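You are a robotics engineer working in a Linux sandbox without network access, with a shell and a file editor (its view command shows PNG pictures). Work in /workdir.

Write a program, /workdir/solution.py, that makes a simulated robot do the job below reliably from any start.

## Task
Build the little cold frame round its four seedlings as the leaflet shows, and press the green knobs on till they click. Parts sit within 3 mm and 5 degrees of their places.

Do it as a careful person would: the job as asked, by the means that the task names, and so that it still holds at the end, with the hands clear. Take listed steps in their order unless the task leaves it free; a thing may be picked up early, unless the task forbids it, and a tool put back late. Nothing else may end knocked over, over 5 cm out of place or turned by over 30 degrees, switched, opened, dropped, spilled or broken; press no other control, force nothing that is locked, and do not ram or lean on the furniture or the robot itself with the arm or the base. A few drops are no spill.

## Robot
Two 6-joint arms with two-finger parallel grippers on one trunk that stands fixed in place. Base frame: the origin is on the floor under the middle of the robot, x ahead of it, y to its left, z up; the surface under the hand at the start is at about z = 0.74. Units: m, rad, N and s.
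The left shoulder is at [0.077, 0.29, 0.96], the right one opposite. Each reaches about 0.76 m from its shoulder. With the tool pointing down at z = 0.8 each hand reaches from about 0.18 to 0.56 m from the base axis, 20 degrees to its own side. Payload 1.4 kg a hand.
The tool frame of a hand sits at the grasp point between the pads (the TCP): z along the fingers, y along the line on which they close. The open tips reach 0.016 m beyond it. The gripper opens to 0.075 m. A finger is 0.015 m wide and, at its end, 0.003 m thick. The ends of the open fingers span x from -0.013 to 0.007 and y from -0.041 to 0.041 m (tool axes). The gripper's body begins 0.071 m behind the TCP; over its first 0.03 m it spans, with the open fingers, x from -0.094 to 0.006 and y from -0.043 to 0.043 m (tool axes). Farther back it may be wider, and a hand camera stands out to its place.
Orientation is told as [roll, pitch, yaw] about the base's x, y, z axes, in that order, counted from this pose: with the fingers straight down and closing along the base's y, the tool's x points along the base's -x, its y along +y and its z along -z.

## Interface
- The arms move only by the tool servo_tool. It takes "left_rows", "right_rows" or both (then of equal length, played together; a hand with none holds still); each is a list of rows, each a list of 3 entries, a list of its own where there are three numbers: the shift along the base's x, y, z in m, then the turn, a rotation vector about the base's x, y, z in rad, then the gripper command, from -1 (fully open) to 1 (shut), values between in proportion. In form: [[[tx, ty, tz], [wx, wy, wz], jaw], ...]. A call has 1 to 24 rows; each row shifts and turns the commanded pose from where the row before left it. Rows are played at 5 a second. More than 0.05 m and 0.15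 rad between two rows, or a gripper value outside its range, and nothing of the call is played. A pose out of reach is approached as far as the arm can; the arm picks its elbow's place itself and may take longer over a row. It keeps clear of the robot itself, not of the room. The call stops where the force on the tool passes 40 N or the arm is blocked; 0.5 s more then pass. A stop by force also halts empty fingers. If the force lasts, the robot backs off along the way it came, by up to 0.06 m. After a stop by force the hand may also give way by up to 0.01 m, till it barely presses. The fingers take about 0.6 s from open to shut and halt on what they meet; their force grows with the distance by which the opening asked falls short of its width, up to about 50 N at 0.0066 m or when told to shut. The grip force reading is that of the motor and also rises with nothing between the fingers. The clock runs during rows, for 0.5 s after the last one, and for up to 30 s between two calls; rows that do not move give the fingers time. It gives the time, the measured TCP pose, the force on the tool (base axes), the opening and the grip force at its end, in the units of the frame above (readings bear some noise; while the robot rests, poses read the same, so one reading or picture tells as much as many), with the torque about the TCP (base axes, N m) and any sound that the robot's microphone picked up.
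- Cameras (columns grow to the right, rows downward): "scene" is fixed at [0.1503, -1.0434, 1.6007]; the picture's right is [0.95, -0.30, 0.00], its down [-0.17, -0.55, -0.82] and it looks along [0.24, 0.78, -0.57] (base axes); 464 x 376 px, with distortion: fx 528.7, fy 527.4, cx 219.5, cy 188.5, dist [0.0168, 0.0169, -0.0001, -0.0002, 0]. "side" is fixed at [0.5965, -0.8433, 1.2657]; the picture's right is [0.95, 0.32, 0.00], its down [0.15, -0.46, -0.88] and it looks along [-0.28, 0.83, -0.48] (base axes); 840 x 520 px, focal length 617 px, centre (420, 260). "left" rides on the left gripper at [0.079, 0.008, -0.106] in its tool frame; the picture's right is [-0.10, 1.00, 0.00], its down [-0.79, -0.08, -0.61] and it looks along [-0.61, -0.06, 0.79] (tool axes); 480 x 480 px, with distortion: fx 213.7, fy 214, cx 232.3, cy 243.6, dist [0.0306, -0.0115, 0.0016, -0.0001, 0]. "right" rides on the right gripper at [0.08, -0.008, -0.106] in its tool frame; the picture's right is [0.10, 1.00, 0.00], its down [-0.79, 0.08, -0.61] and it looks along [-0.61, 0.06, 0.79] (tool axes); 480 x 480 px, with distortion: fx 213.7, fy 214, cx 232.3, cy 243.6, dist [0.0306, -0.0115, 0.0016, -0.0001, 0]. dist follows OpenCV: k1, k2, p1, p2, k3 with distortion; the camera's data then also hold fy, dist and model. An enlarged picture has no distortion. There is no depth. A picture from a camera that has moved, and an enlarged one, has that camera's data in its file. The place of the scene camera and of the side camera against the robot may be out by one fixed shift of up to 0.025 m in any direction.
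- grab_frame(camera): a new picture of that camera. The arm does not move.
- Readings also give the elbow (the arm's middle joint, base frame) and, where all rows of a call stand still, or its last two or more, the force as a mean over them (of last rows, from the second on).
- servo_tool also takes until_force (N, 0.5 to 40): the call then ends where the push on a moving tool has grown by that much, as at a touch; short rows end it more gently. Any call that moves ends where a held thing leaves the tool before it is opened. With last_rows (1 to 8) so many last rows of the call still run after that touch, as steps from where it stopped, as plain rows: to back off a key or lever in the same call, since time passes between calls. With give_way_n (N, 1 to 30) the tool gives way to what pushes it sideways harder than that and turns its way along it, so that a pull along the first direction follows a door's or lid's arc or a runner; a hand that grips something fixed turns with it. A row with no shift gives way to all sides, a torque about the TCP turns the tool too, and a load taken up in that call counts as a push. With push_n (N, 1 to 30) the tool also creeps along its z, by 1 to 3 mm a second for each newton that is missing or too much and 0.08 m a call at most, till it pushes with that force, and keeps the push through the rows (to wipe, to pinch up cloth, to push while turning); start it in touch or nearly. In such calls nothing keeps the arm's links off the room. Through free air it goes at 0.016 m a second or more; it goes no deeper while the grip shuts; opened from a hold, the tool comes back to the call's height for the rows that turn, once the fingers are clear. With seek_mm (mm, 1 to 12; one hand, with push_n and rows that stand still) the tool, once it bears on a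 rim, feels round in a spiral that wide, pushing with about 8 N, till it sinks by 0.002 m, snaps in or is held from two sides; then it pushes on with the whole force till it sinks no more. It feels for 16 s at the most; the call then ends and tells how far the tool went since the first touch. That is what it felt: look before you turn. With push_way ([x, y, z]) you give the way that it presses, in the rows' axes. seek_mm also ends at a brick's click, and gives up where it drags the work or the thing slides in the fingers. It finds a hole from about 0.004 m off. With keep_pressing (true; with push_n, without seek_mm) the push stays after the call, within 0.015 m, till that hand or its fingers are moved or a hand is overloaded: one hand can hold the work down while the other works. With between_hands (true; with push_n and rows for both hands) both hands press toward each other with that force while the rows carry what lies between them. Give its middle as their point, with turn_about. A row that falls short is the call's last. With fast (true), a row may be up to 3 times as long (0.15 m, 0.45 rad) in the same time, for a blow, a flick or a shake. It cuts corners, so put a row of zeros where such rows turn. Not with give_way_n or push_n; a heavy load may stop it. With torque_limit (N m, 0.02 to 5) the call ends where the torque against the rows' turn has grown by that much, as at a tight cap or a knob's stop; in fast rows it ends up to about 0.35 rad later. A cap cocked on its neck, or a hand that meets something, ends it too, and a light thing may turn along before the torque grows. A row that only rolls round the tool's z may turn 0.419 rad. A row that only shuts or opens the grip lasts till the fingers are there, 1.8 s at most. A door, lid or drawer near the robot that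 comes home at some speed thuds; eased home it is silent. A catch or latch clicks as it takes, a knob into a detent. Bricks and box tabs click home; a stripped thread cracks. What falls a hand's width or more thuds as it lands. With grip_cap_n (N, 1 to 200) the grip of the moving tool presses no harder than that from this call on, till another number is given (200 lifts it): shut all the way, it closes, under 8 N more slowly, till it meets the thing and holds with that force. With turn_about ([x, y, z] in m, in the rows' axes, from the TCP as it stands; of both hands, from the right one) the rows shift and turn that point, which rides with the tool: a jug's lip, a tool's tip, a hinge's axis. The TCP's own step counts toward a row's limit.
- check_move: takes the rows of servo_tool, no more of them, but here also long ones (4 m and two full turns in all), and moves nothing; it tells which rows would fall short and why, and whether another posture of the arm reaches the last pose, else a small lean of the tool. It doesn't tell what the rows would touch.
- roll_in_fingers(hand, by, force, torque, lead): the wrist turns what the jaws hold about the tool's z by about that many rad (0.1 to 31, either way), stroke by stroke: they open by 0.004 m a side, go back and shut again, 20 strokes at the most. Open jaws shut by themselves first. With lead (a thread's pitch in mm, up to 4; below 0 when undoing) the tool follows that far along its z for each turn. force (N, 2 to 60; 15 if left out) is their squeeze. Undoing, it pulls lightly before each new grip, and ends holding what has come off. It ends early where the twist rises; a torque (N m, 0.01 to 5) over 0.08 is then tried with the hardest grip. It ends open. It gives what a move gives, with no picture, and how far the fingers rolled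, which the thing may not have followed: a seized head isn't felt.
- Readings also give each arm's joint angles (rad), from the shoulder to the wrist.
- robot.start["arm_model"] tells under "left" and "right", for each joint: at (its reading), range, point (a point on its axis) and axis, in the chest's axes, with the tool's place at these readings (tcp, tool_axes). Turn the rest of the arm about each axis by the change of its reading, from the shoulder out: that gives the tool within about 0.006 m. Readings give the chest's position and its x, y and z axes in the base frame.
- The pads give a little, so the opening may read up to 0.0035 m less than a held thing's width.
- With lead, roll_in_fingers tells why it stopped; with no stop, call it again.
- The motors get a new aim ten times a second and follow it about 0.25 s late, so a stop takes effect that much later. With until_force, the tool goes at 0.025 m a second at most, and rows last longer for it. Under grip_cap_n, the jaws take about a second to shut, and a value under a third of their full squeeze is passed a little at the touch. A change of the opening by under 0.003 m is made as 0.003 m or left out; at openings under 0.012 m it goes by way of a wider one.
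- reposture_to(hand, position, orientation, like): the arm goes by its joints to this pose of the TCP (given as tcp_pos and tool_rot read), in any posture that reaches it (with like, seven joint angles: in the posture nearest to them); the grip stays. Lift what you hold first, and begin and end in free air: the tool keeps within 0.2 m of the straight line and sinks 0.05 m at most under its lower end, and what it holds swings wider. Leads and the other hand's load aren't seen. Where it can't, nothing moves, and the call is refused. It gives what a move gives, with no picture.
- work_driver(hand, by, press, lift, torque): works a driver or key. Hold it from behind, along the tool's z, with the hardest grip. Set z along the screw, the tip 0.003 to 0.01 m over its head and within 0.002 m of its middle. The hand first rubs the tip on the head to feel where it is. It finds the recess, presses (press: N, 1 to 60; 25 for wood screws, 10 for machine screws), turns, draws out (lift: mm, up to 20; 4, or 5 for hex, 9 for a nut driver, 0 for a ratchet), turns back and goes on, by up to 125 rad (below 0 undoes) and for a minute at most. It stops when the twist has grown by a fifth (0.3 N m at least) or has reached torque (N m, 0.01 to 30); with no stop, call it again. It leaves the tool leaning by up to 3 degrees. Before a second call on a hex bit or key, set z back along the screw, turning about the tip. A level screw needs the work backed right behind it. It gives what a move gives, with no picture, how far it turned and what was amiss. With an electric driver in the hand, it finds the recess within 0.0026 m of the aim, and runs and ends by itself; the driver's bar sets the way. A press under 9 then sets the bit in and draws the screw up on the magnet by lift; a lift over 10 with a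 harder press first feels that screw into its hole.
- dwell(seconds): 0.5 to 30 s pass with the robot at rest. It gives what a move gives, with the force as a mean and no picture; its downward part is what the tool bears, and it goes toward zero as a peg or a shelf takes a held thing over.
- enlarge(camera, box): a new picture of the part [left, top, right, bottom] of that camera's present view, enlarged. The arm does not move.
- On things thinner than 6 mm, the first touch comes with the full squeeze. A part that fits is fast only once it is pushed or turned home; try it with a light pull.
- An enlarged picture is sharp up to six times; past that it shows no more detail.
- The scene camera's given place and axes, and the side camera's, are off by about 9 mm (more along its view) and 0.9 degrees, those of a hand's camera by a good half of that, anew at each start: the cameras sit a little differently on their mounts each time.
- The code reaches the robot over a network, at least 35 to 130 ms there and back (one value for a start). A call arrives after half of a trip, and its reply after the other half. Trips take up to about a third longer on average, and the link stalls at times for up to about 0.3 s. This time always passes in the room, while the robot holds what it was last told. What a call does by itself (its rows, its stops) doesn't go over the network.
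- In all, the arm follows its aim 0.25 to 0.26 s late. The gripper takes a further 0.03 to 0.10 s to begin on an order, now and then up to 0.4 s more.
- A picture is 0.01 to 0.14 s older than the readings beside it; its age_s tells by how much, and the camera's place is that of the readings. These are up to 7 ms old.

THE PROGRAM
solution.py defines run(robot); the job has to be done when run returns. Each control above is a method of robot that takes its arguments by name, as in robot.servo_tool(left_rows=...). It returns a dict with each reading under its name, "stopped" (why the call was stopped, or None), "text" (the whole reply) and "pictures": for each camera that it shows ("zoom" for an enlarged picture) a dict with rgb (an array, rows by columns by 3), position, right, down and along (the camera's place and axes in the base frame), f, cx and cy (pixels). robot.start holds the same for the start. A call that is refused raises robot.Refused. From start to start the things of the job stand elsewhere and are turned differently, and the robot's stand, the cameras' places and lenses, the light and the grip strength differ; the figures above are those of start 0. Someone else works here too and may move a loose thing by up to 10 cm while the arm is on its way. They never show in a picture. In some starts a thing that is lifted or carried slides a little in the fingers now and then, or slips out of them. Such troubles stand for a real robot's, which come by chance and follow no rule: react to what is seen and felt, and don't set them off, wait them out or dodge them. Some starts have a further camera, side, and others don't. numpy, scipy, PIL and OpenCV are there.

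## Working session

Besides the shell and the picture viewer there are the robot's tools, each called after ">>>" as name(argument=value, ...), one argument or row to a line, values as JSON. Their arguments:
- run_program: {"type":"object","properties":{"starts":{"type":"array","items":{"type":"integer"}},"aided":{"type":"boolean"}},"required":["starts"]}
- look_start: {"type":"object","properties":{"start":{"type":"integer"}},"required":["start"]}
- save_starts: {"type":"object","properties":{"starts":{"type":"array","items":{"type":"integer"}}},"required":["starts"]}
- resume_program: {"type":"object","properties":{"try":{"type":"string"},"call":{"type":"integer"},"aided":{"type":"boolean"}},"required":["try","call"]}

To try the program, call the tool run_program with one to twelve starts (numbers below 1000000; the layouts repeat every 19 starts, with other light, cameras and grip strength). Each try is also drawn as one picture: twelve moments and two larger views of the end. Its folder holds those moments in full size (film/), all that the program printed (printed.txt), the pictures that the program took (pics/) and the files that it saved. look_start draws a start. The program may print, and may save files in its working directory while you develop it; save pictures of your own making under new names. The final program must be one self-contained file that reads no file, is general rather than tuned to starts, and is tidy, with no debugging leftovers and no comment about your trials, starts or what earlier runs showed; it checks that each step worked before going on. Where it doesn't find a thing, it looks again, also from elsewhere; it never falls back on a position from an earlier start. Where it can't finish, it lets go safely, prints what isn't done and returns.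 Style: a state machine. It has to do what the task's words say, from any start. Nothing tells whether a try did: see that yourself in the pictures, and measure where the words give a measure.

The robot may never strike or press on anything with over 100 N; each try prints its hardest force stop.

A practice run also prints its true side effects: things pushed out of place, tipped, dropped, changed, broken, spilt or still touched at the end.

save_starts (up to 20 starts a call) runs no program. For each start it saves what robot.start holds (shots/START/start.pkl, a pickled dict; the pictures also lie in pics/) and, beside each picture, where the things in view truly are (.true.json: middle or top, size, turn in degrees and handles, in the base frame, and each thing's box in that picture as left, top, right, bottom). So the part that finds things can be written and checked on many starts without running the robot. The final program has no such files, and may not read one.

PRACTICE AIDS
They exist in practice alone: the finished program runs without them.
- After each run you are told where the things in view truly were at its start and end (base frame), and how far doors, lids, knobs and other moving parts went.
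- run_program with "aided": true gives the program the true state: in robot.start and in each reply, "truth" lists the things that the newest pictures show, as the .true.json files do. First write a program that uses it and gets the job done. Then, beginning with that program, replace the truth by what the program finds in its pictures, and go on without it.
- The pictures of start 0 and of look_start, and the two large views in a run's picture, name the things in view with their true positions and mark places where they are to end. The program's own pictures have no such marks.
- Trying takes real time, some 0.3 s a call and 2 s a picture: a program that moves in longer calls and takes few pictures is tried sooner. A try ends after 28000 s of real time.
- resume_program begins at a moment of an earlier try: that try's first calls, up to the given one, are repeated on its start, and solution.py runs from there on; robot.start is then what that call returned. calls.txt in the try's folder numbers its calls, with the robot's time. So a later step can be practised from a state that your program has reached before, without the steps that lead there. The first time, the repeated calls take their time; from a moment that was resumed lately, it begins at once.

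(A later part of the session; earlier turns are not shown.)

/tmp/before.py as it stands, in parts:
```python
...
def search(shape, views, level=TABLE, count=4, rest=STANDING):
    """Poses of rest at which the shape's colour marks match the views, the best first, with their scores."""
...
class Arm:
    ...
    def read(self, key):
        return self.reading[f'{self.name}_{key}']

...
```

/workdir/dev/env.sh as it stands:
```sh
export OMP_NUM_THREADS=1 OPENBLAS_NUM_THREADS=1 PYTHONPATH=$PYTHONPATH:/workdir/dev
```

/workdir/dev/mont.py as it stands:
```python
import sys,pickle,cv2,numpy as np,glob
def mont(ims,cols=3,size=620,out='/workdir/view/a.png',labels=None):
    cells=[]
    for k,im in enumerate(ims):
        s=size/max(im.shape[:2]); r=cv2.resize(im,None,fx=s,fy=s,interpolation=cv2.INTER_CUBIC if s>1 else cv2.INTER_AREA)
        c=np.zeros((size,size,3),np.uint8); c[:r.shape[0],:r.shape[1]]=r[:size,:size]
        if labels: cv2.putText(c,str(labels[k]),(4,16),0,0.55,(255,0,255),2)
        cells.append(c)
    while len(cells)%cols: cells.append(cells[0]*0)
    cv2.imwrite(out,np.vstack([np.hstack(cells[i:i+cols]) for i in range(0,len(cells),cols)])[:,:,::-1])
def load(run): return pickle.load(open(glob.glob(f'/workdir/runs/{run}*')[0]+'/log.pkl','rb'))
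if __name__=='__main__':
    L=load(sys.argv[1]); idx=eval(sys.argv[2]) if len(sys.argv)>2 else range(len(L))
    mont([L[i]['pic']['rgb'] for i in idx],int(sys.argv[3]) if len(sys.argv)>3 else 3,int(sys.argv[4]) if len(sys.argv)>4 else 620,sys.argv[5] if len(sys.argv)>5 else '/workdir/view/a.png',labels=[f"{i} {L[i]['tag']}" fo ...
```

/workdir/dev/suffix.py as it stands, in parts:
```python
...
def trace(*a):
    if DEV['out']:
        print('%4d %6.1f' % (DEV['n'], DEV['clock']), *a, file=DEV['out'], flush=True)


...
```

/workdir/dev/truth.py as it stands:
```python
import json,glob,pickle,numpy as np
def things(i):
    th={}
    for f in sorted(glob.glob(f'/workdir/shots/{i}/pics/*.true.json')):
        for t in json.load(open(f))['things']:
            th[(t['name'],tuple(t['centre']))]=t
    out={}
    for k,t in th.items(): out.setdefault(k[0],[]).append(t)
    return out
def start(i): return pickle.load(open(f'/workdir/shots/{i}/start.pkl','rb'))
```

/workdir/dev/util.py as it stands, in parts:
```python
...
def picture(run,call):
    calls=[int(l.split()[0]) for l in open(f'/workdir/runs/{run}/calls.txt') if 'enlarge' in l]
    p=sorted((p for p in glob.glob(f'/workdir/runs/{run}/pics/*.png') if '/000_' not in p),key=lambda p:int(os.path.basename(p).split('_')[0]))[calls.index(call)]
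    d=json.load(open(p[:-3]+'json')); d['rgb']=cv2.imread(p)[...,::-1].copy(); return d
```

```bash
cd /workdir; cat src/f_plan.py
```

```text
from e_bench import *

# ----------------------------------------------------------------------------
# How each kind of part is held, where it goes, and which grasp suits a move.
# ----------------------------------------------------------------------------

class Handling:
    """How a kind of part is held and put in; given in millimetres, degrees and newtons.

    styles: (height on the part, offset along it, lean of the hand, depth toward the finger tips, cost).
    Each style is tried from a number of bearings. entry: how far above its seat the part first meets it.
    spare: how much wider than the part the hand opens. care: the share of the usual room that it leaves round other things.
    """

    def __init__(self, kind, width, styles, bearings, lift, hover=0, entry=0, home=3.5,
                 squeeze=200, spare=16, care=1.0, floor=-100, posts=()):
        height, along, tilt, depth, costs = np.array(styles, float).T
        grasps = shift(along * MM, 0, height * MM) @ turn('y', -tilt * DEG) @ DOWN @ shift(2 * MM, 0, -depth * MM)
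        sunk = floor * MM - carry(grasps, FINGER.skin)[..., 2].min(1)
        grasps = shift(z=sunk.clip(0, None)) @ grasps
        around = [Thing(kind, shift(z=1.0))] + [Thing('post', shift(x * MM, 0, 1.0)) for x in posts]
        free = clearance([Thing('palm', shift(z=1.0) @ grasps, shape=PALM)], around) > 6 * MM
        free &= clearance([Thing('finger', shift(z=1.0) @ grasps, shape=FINGER)], around[1:]) > 3 * MM
        self.grasps = turn('z', np.arange(bearings) * 2 * np.pi / bearings) @ grasps[free, None]
        self.costs = (costs + (abs(tilt - 15) / 35) ** 2)[free, None]
        self.width, self.lift, self.hover, self.entry, self.home = np.array([width, lift, hover, entry, home]) * MM
        self.squeeze, self.care, self.opening = squeeze, care, (width + spare) * MM
        self.turns = range(0, bearings, max(1, round(SHAPES[kind].symmetry / (2 * np.pi) * bearings)))


def styles(heights, offsets, tilts, depths, price=0.0):
    """Every combination; the first height, offset and depth are the best ones."""
    return [(h, a, t, d, 0.3 * (h != heights[0]) + price * abs(a) + 1.0 * (d != depths[0]))
            for h, a, t, d in itertools.product(heights, offsets, tilts, depths)]


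TILTS = (-15, 0, 10, 20, 30, 40, 50, 60)
# A far pot is taken by the very finger tips, with the hand as flat as its camera allows.
AT_ARMS_LENGTH = [(43, 0, 64, 11, 1)] + [(43.3, -short, 66, 11, 1.2 + short ** 2 / 12) for short in (0, 2, 4, 6, 8)]
# The flatter the hand, the sooner a knob wedges on its peg.
FROM_ABOVE = [(16, 0, tilt, 6, 0.06 * max(tilt - 30, 0)) for tilt in TILTS[1:]]
HANDLING = {
    'base': Handling('base', 21, styles([-6], [-42, 42], TILTS, [13]), 2, lift=40, floor=-8),
    'pot': Handling('pot', 46, styles([42], [0], TILTS[1:], [2]) + AT_ARMS_LENGTH, 24,
                    lift=60, hover=80, entry=WELL_DEPTH, squeeze=10, care=0.4),
    'post': Handling('post', 22, styles([76, 58], [0], TILTS, [0]), 4, lift=55, hover=60, entry=TENON),
    'short pane': Handling('short pane', 4, styles([82, 64], [0, -20, 20, 35], TILTS, [0], 0.015), 2,
                           lift=35, hover=125, entry=POST_HEIGHT, posts=(-65, 65)),
    'long pane': Handling('long pane', 4, styles([82, 64], [0, -25, 25, -50, 50], TILTS, [0], 0.015), 2,
                          lift=35, hover=125, entry=POST_HEIGHT, posts=(-95, 95)),
    'frame': Handling('frame', 26, styles([5], [0, -15], TILTS, [13], 0.03), 2, lift=40, hover=40, entry=PEG_TOP - POST_HEIGHT, floor=1.5),
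    'knob': Handling('knob', 22, FROM_ABOVE, 24, lift=70, hover=35, entry=11.5, home=5.5, floor=5),
    'lid': Handling('lid', 20, styles([25], [0], TILTS[1:], [3]), 24, lift=55, hover=40, entry=5.7, home=2.5, floor=8)}
HANDLING['frame'].grasps = turn('z', 90 * DEG) @ HANDLING['frame'].grasps
POT_TILTS = (0, 15, 30, 45, 55, 60, 70, 83, 96, 110, 128, -20, -35, -50, -65, -83, -110)
FALLEN = {
    'pot': Handling('pot', 46, styles([42, 28], [0], POT_TILTS, [4, 10]), 24, lift=60, spare=10, care=0.5),
    'post': Handling('post', 22, styles([58, 76, 30], [0], (0, 30, 58, 66, 74, 90, 115, -60, -90, -115), [9.5]), 4,
                     lift=55, spare=10, care=0.5),
    'knob': Handling('knob', 22, styles([16], [0], (0, 25, 50, 83, 110, 130, 148, -50, -83, -110), [10.5, 12.5]), 24,
                     lift=70, spare=10, care=0.5)}


def handling_at(kind, poses):
    return FALLEN[kind] if kind in FALLEN and np.min(lean(poses)) > LEANING else HANDLING[kind]


def seat_at(x, y, z, yaw=0):
    return shift(x * MM, y * MM, z * MM) @ turn('z', yaw * DEG)


# The leaflet's steps in their order, each with its seats on the base.
SEATS = {'pot': [seat_at(x, y, -WELL_DEPTH) for x, y in WELLS],
         'post': [seat_at(x, y, 0, 180 + 90 * k) for k, (x, y) in enumerate(CORNERS)],
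         'short pane': [seat_at(x, 0, 0, 90) for x in (-95, 95)],
         'long pane': [seat_at(0, y, 0) for y in (-65, 65)],
         'frame': [seat_at(0, 0, POST_HEIGHT)],
         'knob': [seat_at(x, y, POST_HEIGHT + FRAME_HEIGHT) for x, y in CORNERS],
         'lid': [seat_at(x, 0, POST_HEIGHT + LEDGE) for x in (-44.5, 44.5)]}


BATCH = 1500


def rate(arm, tools, rise, opening, obstacles=None, care=1.0):
    """What it costs to bring the hand straight down to each of the tool poses; infinite where it can't be done."""
    costs, gap = np.full(tools.shape[:-2], np.inf), (3 * care - 2) * MM
    if costs.size > BATCH:
        batches = np.array_split(tools.reshape(-1, 4, 4), costs.size // BATCH + 1)
        return np.concatenate([rate(arm, batch, rise, opening, obstacles, care) for batch in batches]).reshape(costs.shape)
    usable = (tools[..., 2, :3] @ HAND_CORNERS.T).min(-1) + tools[..., 2, 3] > TABLE + gap
    joints, slack = arm.posture(shift(z=np.array([0, rise / 2, rise + 0.005])) @ tools[usable][:, None])
    reached = slack.min(-1) > 0.05 * care - 0.02
    usable[usable] = reached
    costs[usable] = 0.08 / slack[reached].min(-1).clip(0.01, None)
    if obstacles is not None and reached.any():
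        parts = arm.parts(joints[reached].reshape(-1, 6), opening)
        fingers, rest = [clearance(group, obstacles).reshape(-1, 3).min(1) for group in (parts[:2], parts[2:3] + parts[4:])]
        tight = ramp(fingers, 8 * MM, 0) + 2 * ramp(rest, 25 * MM, 0) + 3 * ((fingers < 1 * MM) | (rest < 5 * MM))
        costs[usable] += np.where((fingers > gap) & (rest > 5 * care * MM), tight, np.inf)
    return costs


class Seat(Node):
    """A place for a kind of part, on the table or in a holder.

    The part comes down from hover and first meets the holder at entry; both are heights above the seat.
    """

    def __init__(self, kind, offset, holder, cost=0.0):
        super().__init__(offset, holder)
        handling, self.part, self.cost = HANDLING[kind], None, cost
        self.hover, self.entry = (handling.hover, handling.entry) if holder else (handling.lift, 0.0)
        if holder and holder.kind == 'pane rack':
            self.entry = (SLOT_TOP - SLOT_FLOOR) * MM


Move = collections.namedtuple('Move', 'arm thing grasp seat')
RELEASE_GAP = 3 * MM
RELAY, ASTRAY, OUT_OF_REACH = 9.0, 18.0, 40.0
WALLS = ('pot', 'post', 'short pane', 'long pane', 'frame')


# Slides in a holder's own axes: millimetres along x and y, and degrees. A pane can't drag its rack along the slot,
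# and it has play in it, so the rack may trail the hand.
TRAIL = np.array([0, 14, 2])
SLIDES = {'base': grid(either_way(14, 28, 42), either_way(14, 28, 42), either_way(9, 17, 25)),
          'pane rack': grid([0], either_way(14, 28, 42, 60, 80, 100), either_way(9, 17, 25, 34, 43, 52))}


def standing(pose):
    """The pose without the little lean that a part has in its holder."""
    return upright(pose, pose[2, 3]) if lean(pose) < LEANING else pose


def pairing_costs(picks, places):
    """For each part and seat the cost of the best grasp for both, or of a relay between two grasps."""
    direct = (picks[..., None, :, :, :] + places).min((-1, -2, -3))
    apart = picks.min((-1, -2, -3)).clip(None, OUT_OF_REACH)[..., None] + places.min((-1, -2, -3)).clip(None, OUT_OF_REACH)
    return np.minimum(direct, apart + RELAY)


def cheapest_pairing(costs):
    """The least sum over the last two axes (parts and seats) when each part gets a seat of its own."""
    parts, seats = costs.shape[-2:]
    if parts > seats:
        return cheapest_pairing(np.swapaxes(costs, -1, -2))
    return np.min([costs[..., range(parts), order].sum(-1) for order in itertools.permutations(range(seats), parts)], axis=0)


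class Planner(Bench):
    def __init__(self, robot):
        super().__init__(robot)
        self.seats, self.failures, self.shifts = {}, [], collections.Counter()
        self.ways_home, self.put_aside = {}, set()

    def lay_out_seats(self):
        self.seats = {kind: [Seat(kind, offset, self.base) for offset in offsets] for kind, offsets in SEATS.items()}

    def top_out(self, top):
        """Once the frame is on its seat, it holds the posts, and the knobs and lids go where it has their places."""
        for seat in self.seats['post'] + self.seats['knob'] + self.seats['lid']:
            seat.offset, seat.parent = inverse(top.offset) @ seat.offset, top.part
            if seat.part:
                seat.part.offset, seat.part.parent = seat.offset, seat.parent

    def free_seats(self, kind):
        return [seat for seat in self.seats[kind] if seat.part is None]

    def unseat(self, thing):
        for seat in self.seats[thing.kind]:
            if seat.part is thing:
                seat.part = None

    def loose(self, *kinds):
        return [thing for kind in kinds for thing in self.all(kind) if all(seat.part is not thing for seat in self.seats[kind])]

    def fallen(self):
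        return [thing for thing in self.loose(*FALLEN) if thing.leans()]

    def ready(self, *kinds):
        return [thing for thing in self.loose(*kinds) if thing not in self.fallen()]

    def fixtures(self, without):
        return [thing for thing in self.things if thing is not without] + [STAND]

    def walls(self):
        return [Thing(kind, seat.pose) for kind in WALLS for seat in self.seats[kind]]

    def lift(self, thing):
        """How far the thing has to be raised to be free."""
        handling = HANDLING[thing.kind]
        return max(handling.lift, handling.hover * (thing.parent is self.base))

    def pick_costs(self, kind, poses, obstacles=None, lift=0.0):
        """Costs by arm, style and bearing, on the last three axes."""
        handling = handling_at(kind, poses)
        tools = poses[..., None, None, :, :] @ handling.grasps
        costs = [rate(arm, tools, max(lift, handling.lift), handling.opening, obstacles, handling.care) for arm in self.arms]
        return np.stack(costs, -3) + handling.costs

    def picks(self, thing):
        """The costs of picking the thing up now. An arm and a lean of the hand that have failed with it cost more."""
        costs = self.pick_costs(thing.kind, standing(thing.pose), self.fixtures(thing), self.lift(thing))
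        tilts = lean(handling_at(thing.kind, thing.pose).grasps)
        for move in self.failures:
            costs[self.arms.index(move.arm)] += 1.5 * (move.thing is thing) * (abs(tilts - lean(move.grasp)) < 5 * DEG)
        return costs

    def place_costs(self, handling, poses, hover, obstacles=None):
        """Costs by arm, style and bearing, with the part turned the best of the ways that look alike."""
        tools = poses[..., None, None, :, :] @ handling.grasps
        costs = np.stack([rate(arm, tools, hover, handling.width + 2 * RELEASE_GAP, obstacles, handling.care) for arm in self.arms], -3)
        return np.min([np.roll(costs, k, -1) for k in handling.turns], axis=0)

    def seat_costs(self, handling, seats, obstacles=None):
        return self.place_costs(handling, np.array([seat.pose for seat in seats]), seats[0].hover, obstacles)

    def taken(self, seat, thing):
        others = [other for other in self.loose(*SEATS) if other is not thing]
        return clearance([Thing(thing.kind, shift(z=np.linspace(0, seat.hover, 4)) @ seat.pose)], others, table=False).min() < 1 * MM

    def move_of(self, thing, seat, costs):
        arm, style, bearing = np.unravel_index(costs.argmin(), costs.shape)
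        return Move(self.arms[arm], thing, handling_at(thing.kind, thing.pose).grasps[style, bearing], seat)

    def table_stops(self, thing, rest=STANDING):
        """Free places on the table for the thing in this way of resting. Tight ones cost more."""
        yaws = (0, 90)[:1 + bool(thing.shape.symmetry)] if rest is STANDING else range(0, 360, 45)
        x, y, yaw = grid(np.arange(0.27, 0.6, 0.03), np.arange(-0.42, 0.48, 0.03), yaws).T
        poses = shift(x, y, TABLE) @ turn('z', yaw * DEG) @ rest
        room = clearance([Thing(thing.kind, poses)], self.fixtures(thing), table=False) * self.on_table(poses) * self.on_table(shift(x, y))
        return [Seat(thing.kind, poses[k], None, 3 * ramp(room[k], 0.032, 0.015)) for k in np.argsort(-room)[:400] if room[k] > 0.015]

    def stops(self, thing):
        """Places where the thing can be stood on its way."""
        holes = [(seat.offset, self.base) for seat in self.free_seats(thing.kind)]
        if thing.kind == 'post':
            holes += [(seat_at(0, y, BOARD), rack) for rack in self.all('post rack') for y in POST_HOLES]
            holes = [(offset @ turn('z', k * 90 * DEG), holder) for offset, holder in holes for k in range(4)]
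        elif 'pane' in thing.kind:
            holes += [(seat_at(0, y, SLOT_FLOOR), rack) for rack in self.all('pane rack') for y in PANE_SLOTS]
        else:
            return self.table_stops(thing)
        stops = [Seat(thing.kind, offset, holder) for offset, holder in holes]
        return [stop for stop in stops if not self.taken(stop, thing)]

    def plan_relay(self, thing, stops, places, coming=()):
        """A move to one of the stops from which the thing gets on at these costs, also once the coming things stand in the way."""
        picks, handling = self.picks(thing), handling_at(thing.kind, thing.pose)
        if not stops or not np.isfinite(picks.min() + places.min()):
            return None
        poses, costs, hover = np.array([stop.pose for stop in stops]), np.array([stop.cost for stop in stops]), stops[0].hover

        def legs(chosen, obstacles):
            first = picks + self.place_costs(handling, poses[chosen], hover, obstacles)
            second = self.pick_costs(thing.kind, poses[chosen], obstacles and [*obstacles, *coming], hover) + places
            return first, first.min((1, 2, 3)) + second.min((1, 2, 3)) + costs[chosen]

        guesses = np.concatenate([legs(slice(start, start + 50), None)[1] for start in range(0, len(stops), 50)])
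        order = np.argsort(guesses)[:np.isfinite(guesses).sum()]
        for start in range(0, min(len(order), 80), 16):
            likely = order[start:start + 16]
            first, totals = legs(likely, self.fixtures(thing))
            if np.isfinite(totals.min()):
                return self.move_of(thing, stops[likely[totals.argmin()]], first[totals.argmin()])
        return None

    def plan_parking(self, thing):
        """A move that stands the thing where it is easy to get at when its turn comes."""
        places = self.seat_costs(HANDLING[thing.kind], self.free_seats(thing.kind) or self.seats[thing.kind]).clip(None, RELAY).mean(0)
        return self.plan_relay(thing, self.stops(thing), places, [] if thing.kind in WALLS else self.walls())

    def plan_righting(self):
        """A move that stands a fallen part up, or else lays it down so that it is nearer to being stood up."""
        for thing in self.fallen():
            if np.isfinite(self.picks(thing).min()):
                move = self.plan_parking(thing)
                places = self.seat_costs(FALLEN[thing.kind], self.stops(thing)).min(0)
                side_up = turn('z', np.round(np.arctan2(thing.pose[2, 1], -thing.pose[2, 0]) / (np.pi / 2)) * np.pi / 2)
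                for rest in RESTS[thing.kind] @ side_up:
                    if not move and LEANING < lean(rest) < max(lean(thing.pose), np.pi / 2) + 10 * DEG:
                        move, places = self.plan_relay(thing, self.table_stops(thing, rest), places), np.zeros_like(places)
                if move and self.shifts[thing] < 8:
                    self.shifts[thing] += 1
                    return move
        return None

    def plan_freeing(self):
        """A move that sets aside a neighbour of a fallen part that no hand can get at."""
        for thing in self.fallen():
            if not np.isfinite(self.picks(thing).min()):
                gaps = {other: clearance([thing], [other], table=False)[0] for other in self.all('pot') + self.ready('knob', 'lid', 'frame')}
                for other in sorted(gaps, key=gaps.get):
                    move = other is not thing and gaps[other] < 0.025 and self.shifts[other] < 2 and self.plan_parking(other)
                    if move:
                        self.shifts[other] += 2
                        return move
        return None

    def plan_clearing(self):
        """A move that sets aside a knob or a lid that the walls would shut off."""
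        for thing in self.ready('knob', 'lid'):
            obstacles = [other for other in self.fixtures(thing) if other.kind not in WALLS] + self.walls()
            if self.free_seats('post') and thing not in self.put_aside and self.pick_costs(thing.kind, thing.pose, obstacles).min() > 2.2:
                move = self.plan_parking(thing)
                if move and self.shifts[thing] < 4:
                    self.shifts[thing] += 1
                    return move
        return None

    def plan_press(self, seat):
        """A move that takes hold of a knob on its peg."""
        costs = self.picks(seat.part)
        if not np.isfinite(costs.min()):
            raise Trouble('no grasp reaches the loose knob')
        return self.move_of(seat.part, seat, costs)

    def plan_move(self, kind):
        """The move that leaves the rest of the step easiest: near parts and hard seats go first, relays before all."""
        things, seats = self.ready(kind), self.free_seats(kind)
        if not things:
            return None
        staying = [other for other in self.fixtures(None) if other not in things]
        later = pairing_costs(self.pick_costs(kind, np.array([standing(thing.pose) for thing in things]), staying),
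                              self.seat_costs(HANDLING[kind], seats, staying))
        options = []
        for (i, thing), (j, seat) in itertools.product(enumerate(things), enumerate(seats)):
            if not self.taken(seat, thing):
                rest = np.delete(np.delete(later, i, 0), j, 1)
                total = 0.7 * later[i, j] + (cheapest_pairing(rest) if rest.size else 0)
                options.append((total + 8 * thing.pose[0, 3] - 0.3 * later[:, j].min(), i, j))
        for _, i, j in sorted(options):
            picks, places = self.picks(things[i]), self.seat_costs(HANDLING[kind], [seats[j]], self.fixtures(things[i]))[0]
            if (picks + places).min() < picks.min() + RELAY:
                return self.move_of(things[i], seats[j], picks + places)
            move = self.plan_relay(things[i], self.stops(things[i]), places)
            if move:
                return move
        return None

    def plan_fetch(self):
        """A move that takes a knob by its round head, however it lies, to lay it down in the open.

        Beside a wall the hand may sway, or open wide and take the knob off its middle.
        """
        bearing, tilt, sway = grid(range(0, 360, 15), range(-24, 49, 12), either_way(12, 24)).T * DEG
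        handling, move, least = HANDLING['knob'], None, np.inf
        for thing, arm, aside in itertools.product(self.loose('knob'), self.arms, either_way(18 * MM)):
            tools = hand_pose(thing.mark(), bearing, tilt) @ turn('x', sway) @ shift(2 * MM, aside, -10 * MM)
            costs = rate(arm, tools, handling.lift, handling.opening + 2 * abs(aside), self.fixtures(thing), 0.5)
            costs += 4 * bool(aside) + 4 * abs(sway) + 2 * abs(tools[:, :3, 1] @ thing.pose[:3, 2])
            for failure in self.failures:
                costs += 3 * (failure.thing is thing) * (norm(step_between(thing.pose @ failure.grasp, tools)[:, 3:]) < 20 * DEG)
            if costs.min() < least and self.shifts[thing] < 7:
                move, least = Move(arm, thing, inverse(standing(thing.pose)) @ tools[costs.argmin()], None), costs.min()
        if move:
            self.shifts[move.thing] += 1
        return move

    def home(self, holder):
        """Where the base or the rack would stand if it had not been slid."""
        return holder.pose @ self.ways_home.get(holder, np.eye(4))

    def stray(self, holder, poses):
        """How far the poses are from the holder's home, in place and in turn, as shares of how far it may be left."""
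        offsets = inverse(self.home(holder)) @ poses
        return np.stack([norm(offsets[..., :2, 3]) / (45 * MM), abs(heading(offsets)) / (27 * DEG)])

    def slides(self, holder):
        """For each slide of the holder, none first: the poses that it gets to at the most and at the least, and the cost."""
        slides = SLIDES[holder.kind]
        x, y, yaw = np.stack([slides, slides - slides.clip(-TRAIL, TRAIL)], 1).T
        poses = holder.pose @ turn('z', yaw * DEG / 2) @ shift(x * MM, y * MM) @ turn('z', yaw * DEG / 2)
        steps = step_between(holder.pose, poses[0])
        group = self.riders(holder)
        others = [other for other in self.things if other not in group]
        room = np.min([clearance([Thing(part.kind, stepped(holder.pose, share * steps) @ inverse(holder.pose) @ part.pose)
                                  for part in group], others, table=False) for share in (1 / 3, 2 / 3, 1)], axis=0)
        stray = self.stray(holder, poses).max(1)
        costs = 2 + (1.35 if holder is self.base else 0.8) * stray.sum(0) + 0.4 * (0.005 - room).clip(0, None) / MM
        costs += np.where(self.on_table(poses[0]) & (self.shifts[holder] < 7), 3 * bool(self.shifts[holder]), np.inf)
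        costs[0] = 0
        return poses, costs + ASTRAY * (stray.max(0) > 1)

    def efforts(self, bases, racks):
        """What the posts, the panes and the frame would cost, for each pose of the base and each slide of the pane rack."""
        total = 0
        for kind in ('post', 'short pane', 'long pane', 'frame'):
            things, seats = self.ready(kind), self.free_seats(kind)
            if things and seats:
                sources = [racks @ standing(thing.offset) if thing.parent in self.all('pane rack') else standing(thing.pose)[None, None]
                           for thing in things]
                picks = self.pick_costs(kind, np.stack(np.broadcast_arrays(*sources), 2))
                places = self.place_costs(HANDLING[kind], bases[:, None] @ [seat.offset for seat in seats], seats[0].hover)
                total = total + cheapest_pairing(np.array([pairing_costs(picks, place) for place in places]))
        return total.max(1)

    def plan_slide(self, kind):
        """A move that slides the empty base, or the rack by a pane: to bring parts and seats into easy reach, or back home."""
        rack, = self.all('pane rack')
        if len(self.riders(self.base)) == 1:
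            holder, handles, (poses, costs), (racks, rack_costs) = self.base, [self.base], self.slides(self.base), self.slides(rack)
            costs += (self.efforts(poses[0], racks) + rack_costs).min(1)
        elif 'pane' in kind:
            holder, handles, (poses, costs) = rack, self.riders(rack)[1:], self.slides(rack)
            costs += self.efforts(self.base.pose[None], poses)[0]
        else:
            return None
        picks = {handle: self.picks(handle) for handle in handles}
        for pose in poses[0, np.argsort(costs)[:(costs < costs[0]).sum()]]:
            grips = {handle: cost + self.pick_costs(handle.kind, pose @ inverse(holder.pose) @ standing(handle.pose))
                     for handle, cost in picks.items()}
            for handle in sorted(grips, key=lambda handle: grips[handle].min()):
                if np.isfinite(grips[handle].min()):
                    return self.move_of(handle, Node(pose), grips[handle])
        return self.plan_handle(rack, *handles) if holder is rack and len(handles) == 1 else None

    def plan_handle(self, rack, pane):
        """A move that puts the last pane into the nearest slot of a rack that is astray, to slide it back by."""
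        stops = [stop for stop in self.stops(pane) if stop.parent is rack]
        nearest = min(stops, key=lambda stop: (self.home(rack) @ stop.offset)[0, 3])
        if self.stray(rack, rack.pose).max() > 1 and norm((nearest.pose - pane.pose)[:3, 3]) > 0.03:
            return self.plan_relay(pane, [nearest], np.zeros(1))
        return None
```

```bash
cd /workdir; grep -n "def " src/d_arm.py; sed -n '/    def glide/,$p' src/d_arm.py
```

```text
30:def chain(side, joints):
39:def solve(side, tool):
54:def hand_pose(point, bearing, tilt):
59:def finger_poses(opening):
76:def shifted(side, joints, step):
83:def levers(side, joints):
95:    def __init__(self, pose, elbow):
106:    def __init__(self, robot, name):
117:    def read(self, key):
120:    def read_joints(self):
123:    def bend(self, joints, errors):
127:    def true_joints(self, read_joints, errors):
132:    def seat(errors):
135:    def tool_at(self, read_joints, errors):
138:    def mount_at(self, errors):
142:    def joints(self):
146:    def mount(self):
149:    def renew_hand(self):
154:    def frames(self, joints):
157:    def as_read(self, joints):
160:    def slack(self, joints):
165:    def posture(self, tool):
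170:    def sample_postures(self):
179:    def cameras(self, postures):
182:    def in_sight(self, postures, points):
190:    def parts(self, joints=None, opening=None):
197:    def servo(self, rows, **options):
206:    def play(self, steps, speed=1.0, **options):
219:    def steps_through(self, postures):
223:    def swing(self, legs):
234:    def glide(self, steps, **options):
238:    def bring(self, tool, **options):
250:    def rise(self, height, **options):
253:    def load(self):
256:    def bear(self, force, anchor):
267:    def snap(self, points, margin):
277:    def grip(self, opening, **options):
281:    def room(self, joints, obstacles, table=True):
288:    def route(self, goal, obstacles, margin=0.015):
293:        def tilt(path):
296:        def clear(path):
301:        def passable(start, end):
    def glide(self, steps, **options):
        """Straight moves of the hand; each step counts from where it is now."""
        return self.play(self.steps_through(self.posture(stepped(self.frames(self.joints)[3], steps))[0]), 0.6, **options)

    def bring(self, tool, **options):
        """Takes the hand to a pose near by, sideways before downward, and nudges it till the readings show it there."""
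        step = step_between(self.hand.pose, tool)
        goal = stepped(self.frames(self.joints)[3], step)
        stop = self.glide([step * (1, 1, 0, 1, 1, 1), step] if step[2] < -0.01 else [step], **options)
        for _ in range(3):
            step = step_between(self.hand.pose, goal)
            if stop or norm(step * (1, 1, 0.3, 0.06, 0.06, 0.06)) < 0.7 * MM:
                break
            stop = self.glide([step * (0.7, 0.7, 0.4, 0.7, 0.7, 0.7)], **options)
        return stop

    def rise(self, height, **options):
        return self.glide([[0, 0, height, 0, 0, 0]], **options)

    def load(self):
        return self.read('wrist_force')[2]

    def bear(self, force, anchor):
        """Presses straight down with about this force and keeps the hand over the anchor pose.

        Each joint is led by as much as it will give; else the soft wrist would swerve and drag the work along.
        """
        tool = self.frames(self.joints)[3]
        lifts = (self.frames(self.joints + 1e-4 * np.eye(6))[3][:, 2, 3] - tool[2, 3]) / 1e-4
        lead = np.clip(self.load() - force, -6, 12) * lifts / STIFFNESS
        over = stepped(tool, step_between(tool, anchor) * (0.6, 0.6, 0, 0.6, 0.6, 0.6))
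        return self.play([*self.steps_through([self.posture(over)[0] + lead]), *np.zeros((2, 6))], 0.15)

    def snap(self, points, margin):
        """A picture without distortion from the hand's camera, enlarged to the points and a margin in pixels."""
        low, high = np.zeros(2), np.full(2, float(self.size))
        if points is not None:
            pixels = project(self.lens, self.hand.pose @ self.mount, points)[0].clip(0, self.size)
            half = np.clip(np.ptp(pixels, axis=0).max() / 2 + margin, 50, self.size / 2)
            middle = np.clip((pixels.min(0) + pixels.max(0)) / 2, half, self.size - half)
            low, high = middle - half, middle + half
        return self.robot.enlarge(camera=self.name, box=[int(v) for v in (*low, *high)])['pictures']['zoom']

    def grip(self, opening, **options):
        self.opening = opening
        self.play(np.zeros((1, 6)), **options)

    def room(self, joints, obstacles, table=True):
        """How far the hand, the wrist, the forearm and the held thing keep from the obstacles."""
        parts = self.parts(joints)
        if self.held:
            parts.append(Thing(self.held.kind, parts[2].pose @ self.held.offset))
        return clearance(parts[:3] + parts[4:], obstacles, table)

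    def route(self, goal, obstacles, margin=0.015):
        """The shortest chain of straight joint moves to the goal that keeps clear, or None."""
        ends, weights = np.stack([self.joints, goal]), np.array([3, 3, 2, 1.3, 1, 0.7])
        tight = self.room(ends, obstacles)

        def tilt(path):
            return lean(self.frames(path)[3] @ self.held.offset) if self.held else np.zeros(1)

        def clear(path):
            away = norm(self.frames(path)[3][:, None, :3, 3] - self.frames(ends)[3][:, :3, 3])
            needed = np.minimum((tight - 0.002 + 0.2 * (away - 0.015).clip(0, None)).min(1), margin)
            return (self.room(path, obstacles) >= needed) & (tilt(path) < max(25 * DEG, 1.5 * tilt(ends).max()))

        def passable(start, end):
            count = int(norm((end - start) * weights) / 0.1) + 3
            path = np.linspace(start, end, count)
            return all(clear(path[k::4]).all() for k in (2, 0, 1, 3) if k < count)

        if passable(*ends):
            return [goal]
        random = np.random.default_rng(0)
        lifts = np.array([[0.02], [0.06], [0.12]])
        lifted = np.vstack([*self.posture(shift(z=lifts) @ self.frames(ends)[3])[0], *(ends - lifts[..., None] * (0, 2, 0, 0, 0, 0))])
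        for scatter in (0.06, 0.15, 0.3):
            blend = random.uniform(-0.3, 1.3, (150, 1)).clip(0, 1)
            nodes = ends[0] + blend * (ends[1] - ends[0]) + random.normal(0, scatter, (150, 6)) / weights * 2
            nodes[:, 1:3] -= random.uniform(0, 0.25 + scatter, (150, 2)) * (1, 0.5)
            nodes = np.vstack([lifted, nodes])
            nodes = nodes[self.slack(nodes) > 0.02]
            nodes = np.vstack([ends, nodes[clear(nodes)][:60]])
            lengths, checked = norm((nodes[:, None] - nodes) * weights) + 0.5, {(0, 1): False}
            lengths[0, 1] = np.inf
            while len(checked) < 250:
                before = dijkstra(lengths, indices=0, return_predecessors=True)[1]
                order = [1]
                while order[0] > 0:
                    order.insert(0, before[order[0]])
                if order[0] < 0:
                    break
                for leg in zip(order, order[1:]):
                    if leg not in checked:
                        checked[leg] = passable(*nodes[list(leg)])
                    if not checked[leg]:
                        lengths[leg] = np.inf
                        break
                else:
                    return list(nodes[order[1:]])
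        return None
```

```bash
cd /workdir; cat dev/suffix.py; cat dev/tr.sh; cat dev/build.py; cat dev/ed.py; ls runs/066_start170
```

```text
# ---- development harness ----
import os, pickle, time, sys, builtins, traceback, json, resource
np.set_printoptions(precision=2, suppress=True, linewidth=190)
DEV = dict(n=0, k=0, clock=0.0, out=None, fits=[], job=None)


def trace(*a):
    if DEV['out']:
        print('%4d %6.1f' % (DEV['n'], DEV['clock']), *a, file=DEV['out'], flush=True)


class Recorder:
    def __init__(self, robot):
        self.r, self.start, self.Refused = robot, robot.start, robot.Refused

    def __getattr__(self, name):
        def call(**kw):
            drop = DEV.get('drop')
            if drop and name == 'servo_tool' and drop[0].name + '_rows' in kw and drop[1] in [f.name for f in traceback.extract_stack()]:
                key, DEV['drop'] = drop[0].name + '_rows', None
                k = int(drop[2] * max(len(kw[key]) - 2, 0))
                rows = kw[key][:k] + [[r[0], r[1], 1 - 2 * (HANDLING[drop[0].held.kind].width + 0.012) / OPEN] for r in kw[key][k:k + 2]]
                self.r.servo_tool(**{key: rows})
                reply = self.r.servo_tool(**{key: [[[0, 0, 0], [0, 0, 0], rows[-1][2]]] * 2 + [[[0, 0, 0], [0, 0, 0], 1]] * 3})
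                reply['stopped'] = 'test: the held thing left the tool'
                DEV['n'] += 1
            else:
                reply = getattr(self.r, name)(**kw)
            DEV['n'] += 1
            DEV['clock'] = reply.get('clock', DEV['clock'])
            if name != 'enlarge':
                h = 'left' if 'left_rows' in kw else 'right'
                odd = [l for l in reply['text'].split('\n') if not l.startswith(('left', 'right', 'chest', 'clock', 'truth', 'stopped', 'heard'))] + [(k, reply[k]) for k in reply if not k.startswith(('left', 'right', 'chest', 'clock', 'truth', 'stopped', 'text', 'pictures'))]
                opts = {k: v for k, v in kw.items() if not k.endswith('rows')}
                if opts or reply['stopped'] or odd or DEV.get('all') or sys._getframe(3).f_code.co_name in ('grip', 'bear'):
                    trace('   ', h[0], len(kw.get(h + '_rows', [])), 'rows', opts, 'at', (np.array(reply[h + '_tcp_pos']) * 1000).round(1).tolist(), 'F', reply[h + '_wrist_force'],
                          'w %.1f' % (reply[h + '_width'] * 1000), 'g', reply[h + '_grasp_force'], (reply['stopped'] or '')[:75], odd or '')
            return reply
        return call


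def overlay(view, things, others=(), scale=1):
    im = cv2.resize((view.rgb * (0.7 + 0.3 * view.clear[..., None])).astype(np.uint8), None, fx=scale, fy=scale, interpolation=cv2.INTER_CUBIC)
    for k, t in enumerate(things):
        e = visible_edges(t, view, [o for o in others if o.kind != t.kind or norm(o.pose[:3, 3] - t.pose[:3, 3]) > .012])
        if len(e):
            for p in view.project(carry(t.pose, e[:, :3]))[0]:
                cv2.circle(im, tuple(np.clip((p + .5) * scale * 8 - 4, -1e5, 1e5).astype(int)), 5, (255, 0, 255) if k == 0 else (0, 90, 255), -1, cv2.LINE_AA, 3)
    return im


class Saver(pickle.Pickler):
    def persistent_id(self, o):
        if isinstance(o, Recorder): return ('robot',)
        if isinstance(o, Trouble): return ('trouble', str(o), getattr(o, 'thing', None))
        if isinstance(o, Shape):
            for k, s in [*SHAPES.items(), ('finger', FINGER), ('palm', PALM), ('unseen', UNSEEN.shape), ('stand', STAND.shape)]:
                if s is o: return ('shape', k)
        if isinstance(o, type) and o.__name__ in globals() and globals()[o.__name__] is o: return ('class', o.__name__)
        if isinstance(o, np.ndarray) and o.ndim == 2 and o.shape[1] == 6 and len(o) > 3000: return ('none',)
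        if isinstance(o, np.ndarray) and o.ndim >= 2 and o.shape[:2] == (480, 480) and o.dtype == np.float32 and o.ndim == 3: return ('none',)
        if isinstance(o, dict) and 'leaf' in o and 'pale' in o: return ('none',)


class Loader(pickle.Unpickler):
    robot = None
    def persistent_load(self, p):
        if p[0] == 'robot': return self.robot
        if p[0] == 'trouble': return Trouble(p[1], p[2])
        if p[0] == 'shape': return {**SHAPES, 'finger': FINGER, 'palm': PALM, 'unseen': UNSEEN.shape, 'stand': STAND.shape}[p[1]]
        if p == ('class', 'Lost'): return lambda *a: Lost.__new__(Lost, *a)
        if p[0] == 'class': return globals()[p[1]]


def load(path, robot=None):
    l = Loader(open(path, 'rb')); l.robot = robot
    return l.load()


def instrument():
    global fit
    plain = fit
    def logged(freedoms, things, views, others=(), **kw):
        who = sys._getframe(1).f_code.co_name
        k = 1
        while who in ('observe', 'match', '<listcomp>'): k += 1; who = sys._getframe(k).f_code.co_name
        quiet = who in ('sight_base', 'spot', 'sight_fingers', 'best_fit', '<lambda>')
        before = [n.offset for n in freedoms]
        if not quiet:
            DEV['k'] += 1
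            with open('fits/%04d.pkl' % DEV['k'], 'wb') as f: Saver(f).dump((freedoms, things, views, list(others)))
        shares = plain(freedoms, things, views, others, **kw)
        if not quiet:
            moved = ['%s %.1f/%.1f' % (getattr(n, 'kind', 'hand')[:5], norm(untwist(inverse(b) @ n.offset)[:3]) * 1000, norm(untwist(inverse(b) @ n.offset)[3:]) / DEG) for n, b in zip(freedoms, before)]
            trace('  fit', DEV['k'], who, things[0].kind, shares, *moved)
            cv2.imwrite('fits/%04d.jpg' % DEV['k'], np.hstack([overlay(v, things, others) for v in views[:3]])[..., ::-1])
        return shares
    fit = logged
    global best_fit
    plain_best = best_fit
    def logged_best(node, starts, freedoms, things, views, others, *a):
        k = 1
        while (who := sys._getframe(k).f_code.co_name) in ('observe', 'match'): k += 1
        before = inverse(views[0].pose) @ things[0].pose
        if who == 'examine':
            DEV['k'] += 1
            with open('fits/%04d.pkl' % DEV['k'], 'wb') as f: Saver(f).dump((freedoms, things, views, list(others)))
        shares = plain_best(node, starts, freedoms, things, views, others, *a)
        d = untwist(inverse(before) @ inverse(views[0].pose) @ things[0].pose)
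        if who in ('examine', 'find_again') or norm(d[:3]) > .003 or norm(d[3:]) > .05:
            if who != 'examine': DEV['k'] += 1
            trace('  JUMP', DEV['k'], who, things[0].kind, shares, '%.1f/%.1f' % (norm(d[:3]) * 1000, norm(d[3:]) / DEG), things[0].pose[:3, 3] * 1000, things[0].pose[:3, 2])
            cv2.imwrite('fits/%04d.jpg' % DEV['k'], np.hstack([overlay(v, things, others) for v in views[:3]])[..., ::-1])
        return shares
    best_fit = logged_best
    def wrap(name):
        method = getattr(Job, name)
        def state(self):
            m = self.move
            trace('STATE', name, *(['mem', resource.getrusage(resource.RUSAGE_SELF).ru_maxrss >> 10] if name == 'choose' else []), *([m.arm.name, m.thing.kind, m.thing.pose[:3, 3] * 1000, 'to', m.seat and (m.seat.pose[:3, 3] * 1000).round(), 'tilt %.0f' % (180 - lean(m.grasp) / DEG)] if name == 'grasp' else []))
            with open('snaps/%d.pkl' % DEV['n'], 'wb') as f: Saver(f).dump((name, DEV['n'], self))
            if name == 'choose' and self.seats and any(k in STOP_AFTER and not self.free_seats(k) and self.unchecked[0][-1] != k for k in self.seats): return None
            if name == 'carry' and m.seat in self.seats[m.thing.kind]:
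                n = len(self.seats[m.thing.kind]) - len(self.free_seats(m.thing.kind))
                rng = np.random.default_rng()
                if n in DROPS.get(m.thing.kind, []):
                    DROPS[m.thing.kind].remove(n)
                    DEV['drop'] = (m.arm, 'travel' if rng.random() < .8 else 'align', rng.random())
            try: return method(self)
            except Trouble as t:
                trace('TROUBLE', t); print(DEV['n'], name, end=' '); raise
        state.__name__ = name
        setattr(Job, name, state)
    for name in STATES:
        if hasattr(Job, name): wrap(name)
    def after(name, note):
        method = getattr(Job, name)
        def noted(self, *a, **k):
            r = method(self, *a, **k); note(self, r, *a); return r
        setattr(Job, name, noted)
    def note_measure(self, r, *a):
        t = self.move.thing; e = step_between(self.goal.pose, t.pose)
        trace('      off', e[:3] * 1000, e[3:] / DEG, 'miss %.1f' % (level_miss(t, self.goal.pose) * 1000))
    after('measure', note_measure)
    def note_travel(self, r, arm, joints):
        d = norm((arm.hand.pose - arm.frames(joints)[3])[:3, 3])
        if not r or d > .025: trace('  TRAVEL', arm.name, sys._getframe(2).f_code.co_name, r, 'short %.0f' % (d * 1000))
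    after('travel', note_travel)
    after('park', lambda self, r, arm: sys._getframe(2).f_code.co_name == 'travel' and trace('  PARK by travel', arm.name, r, bool(arm.held)))
    glide = Arm.glide
    def noted_glide(self, steps, **k):
        a = self.frames(self.joints)[3]; r = glide(self, steps, **k)
        with open('glides.txt', 'a') as f: print(DEV['n'], self.side, int(bool(r)), *np.round(np.array(steps)[-1] * 1000, 2), *np.round(step_between(a, self.frames(self.joints)[3]) * 1000, 2), file=f)
        return r
    Arm.glide = noted_glide
    def note_cal(self, r, sightings, tips):
        trace('  calibrate', r.round(1), self.base.pose[:2, 3] * 1000)
        pickle.dump(([(a.name, q, s) for a, q, s in sightings], {a.name: t for a, t in tips.items()}, {a.name: a.given_mount for a in self.arms}), open('cal.pkl', 'wb'))
    after('calibrate', note_cal)
    seek = Job.seek
    def noted_seek(self, thing, views, others):
        with open('fits/seek%d.pkl' % DEV['n'], 'wb') as f: Saver(f).dump((self, thing, views, others))
        r = seek(self, thing, views, others)
        trace('  seek', thing.kind, r, thing.pose[:3, 3] * 1000, 'lean %.0f' % (lean(thing.pose) / DEG), bool(thing.parent)); return r
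    Job.seek = noted_seek
    take = Spots.take_best
    def noted_take(self, *a):
        r = take(self, *a); trace('  green', r[0] * 1000, '%.2f' % r[1]); return r
    Spots.take_best = noted_take
    after('spot', lambda self, r, kind, *a: trace('  spot', kind, [(t.pose[:2, 3] * 1000).round().tolist() for t in self.all(kind)]))


STATES = 'wake survey choose grasp slide carry insert press release verify recover lay_down inspect give_up finish'.split()
STOP_AFTER, RESUME, AT, DROPS = [], None, None, {}


def run(robot):
    os.makedirs('fits', exist_ok=True); os.makedirs('snaps', exist_ok=True)
    DEV['out'] = open('trace.txt', 'w'); t0 = time.time()
    instrument()
    robot = Recorder(robot)
    if RESUME:
        paths = [p if '/' in p else '/workdir/runs/%s/snaps/%s.pkl' % tuple(p.split(':')) for p in RESUME.split()]
        name, DEV['n'], job = min((load(p, robot) for p in paths), key=lambda s: abs(max(a.reading['clock'] for a in s[2].arms) - robot.start['clock']))
        for arm in job.arms:
            if not hasattr(arm, 'first_joints'): arm.errors[GIVE] -= USUAL_GIVE; arm.first_joints = None
            errors, arm.errors = arm.errors, 0 * arm.errors
            arm.postures = arm.sample_postures(); arm.errors = errors
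        for k, v in dict(origin=None, anchor=None, troubles=[], surveys=1, surveyed=True, unpressed=[], failures=[], shifts=collections.Counter(), grooves=collections.defaultdict(float), lost=[], clicked={s for s in job.seats.get('knob', []) if s.part}, put_aside=set(), ways_home={}, table=None, unchecked=[u for u in [['pot'], ['pot', 'post'], ['lid']] if not job.seats or job.free_seats(u[-1])]).items():
            job.__dict__.setdefault(k, v)
        for a in job.arms: a.__dict__.setdefault('heard', ''); a.hand.__dict__.setdefault('doubt', Hand(a.hand.pose, a.joints[2]).doubt)
        if job.table is None and job.all('leaflet'): job.outline_table()
        job.wake = getattr(job, AT or name)
    else:
        job = Job(robot)
    DEV['job'] = job
    try:
        job.run()
    except Exception:
        traceback.print_exc(file=sys.stdout, limit=-4)
    print('done', {k: sum(s.part is not None for s in v) for k, v in job.seats.items()}, 'cpu %.0f mem %d' % (time.process_time(), resource.getrusage(resource.RUSAGE_SELF).ru_maxrss >> 10))
#!/bin/bash
# tr.sh run from to : compact trace
awk -v a=${2:-0} -v b=${3:-99999} '$1>=a && $1<=b' /workdir/runs/$1/trace.txt | sed -E "s/stopped in row [0-9]+ \((left|right) hand\): the force on the tool changed.*/STOP/; s/\{'until_force': ([0-9.]+)\}/u\1/; s/ +/ /g; s/^ //; s/^([0-9]+) [0-9.]+ /\1 /" | cut -c1-${W:-150}
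import glob,re,sys
src=''.join(re.sub(r'^from [a-z]_\w+ import \*\n','\n',open(f).read()) for f in sorted(glob.glob('/workdir/src/[a-z]_*.py')))
for extra in sys.argv[1:]: src+=(extra+'\n') if '=' in extra else open(f'/workdir/dev/{extra}.py').read()
open('/workdir/solution.py','w').write(src); compile(src,'solution.py','exec'); print(src.count('\n'),'lines')
import os; os.system(sys.executable+' /workdir/dev/lint.py')
def sub(p,a,b):
    p='/workdir/src/'+[f for f in __import__('os').listdir('/workdir/src') if f.startswith(p+'_')][0] if len(p)==1 else p
    s=open(p).read(); assert a in s,(p,a); open(p,'w').write(s.replace(a,b))
def cut(p,a,b,new):
    p='/workdir/src/'+[f for f in __import__('os').listdir('/workdir/src') if f.startswith(p+'_')][0] if len(p)==1 else p
    s=open(p).read(); i=s.index(a); j=s.index(b,i+1) if b else len(s); open(p,'w').write(s[:i]+new+s[j:])
cal.pkl
calls.txt
film.png
glides.txt
printed.txt
snaps
solution.py
trace.txt
```

```bash
cd /workdir; cat > dev/pm.py <<'E'
import glob,re,sys,numpy as np
rows=[]
for f in sorted(glob.glob('runs/0[5-7]*/trace.txt')):
    L=open(f).read().split('\n'); kind=None; cur=None
    for l in L:
        if 'STATE grasp' in l: kind='long' if 'long pane' in l else 'short' if 'short pane' in l else None; tilt=l.split()[-1]
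        if 'STATE' in l:
            if cur: rows.append(cur); cur=None
            if 'STATE insert' in l and kind: cur=dict(run=f.split('/')[1],n=l.split()[0],kind=kind,tilt=tilt,offs=[],jumps=[])
        elif cur is not None:
            if ' off ' in l: cur['offs'].append([float(x) for x in re.findall(r'-?\d+\.\d*(?:e[-+]\d+)?',l.split(' off ')[1])])
            if 'JUMP' in l: cur['jumps'].append(re.search(r'[\d.]+/[\d.]+',l).group())
print(len(rows))
import collections
print(collections.Counter(len(r['offs']) for r in rows))
first=[]
for r in rows:
    o=np.array(r['offs'])
    if not len(o): continue
    k=np.flatnonzero((o[:,2]<116)&(o[:,2]>85))
    if len(k) and o[0,2]>100: first.append([*o[k[0]-1][[6]],*o[k[0]][[2,6]],np.hypot(*o[k[0]][3:5])])
    if (np.hypot(o[1:,3],o[1:,4])>4.5).any() and o[:,2].min()<116: print(r['run'],r['n'],r['kind'],r['tilt'],len(o),r['jumps'],np.hypot(o[:,3],o[:,4]).round().astype(int).tolist(),o[:,2].round().astype(int).tolist())
first=np.array(first); print(np.percentile(first,[5,50,90,99,100],axis=0).round(1))
E
. dev/env.sh; python dev/pm.py | cut -c1-260
```

```text
228
Counter({5: 55, 6: 44, 4: 42, 7: 32, 8: 14, 9: 10, 10: 10, 3: 5, 11: 4, 12: 3, 13: 2, 15: 1, 20: 1, 17: 1, 47: 1, 18: 1, 16: 1, 14: 1})
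062_start147 705 long 20 47 ['5.8/0.1', '6.2/1.6', '3.0/0.5', '3.5/0.8', '6.3/2.1', '6.8/2.5', '4.3/2.3', '5.5/3.0', '5.2/2.2', '4.5/1.3', '5.2/2.0', '5.0/1.4'] [0, 0, 1, 0, 1, 0, 3, 2, 0, 2, 2, 0, 1, 0, 1, 4, 5, 0, 0, 0, 1, 1, 0, 0, 1, 0, 0, 1, 1, 0, 0, 1, 1,
[[ 0.4 92.6  0.4  0.1]
 [ 1.  95.   1.2  0.3]
 [ 1.5 96.4  2.2  0.4]
 [ 1.7 97.4  3.   0.7]
 [ 1.8 98.2  3.5  0.8]]
```

```bash
cd /workdir/dev; . ./env.sh; python - <<'E'
from util import *
r='071_start203'
ims=[]
for c in (733,736,741,747,771,776):
    im=picture(r,c)['rgb']; ims.append(im[150:470,40:360])
mont(ims,3,640,labels=(733,736,741,747,771,776))
E
```

```text
(no output)
```

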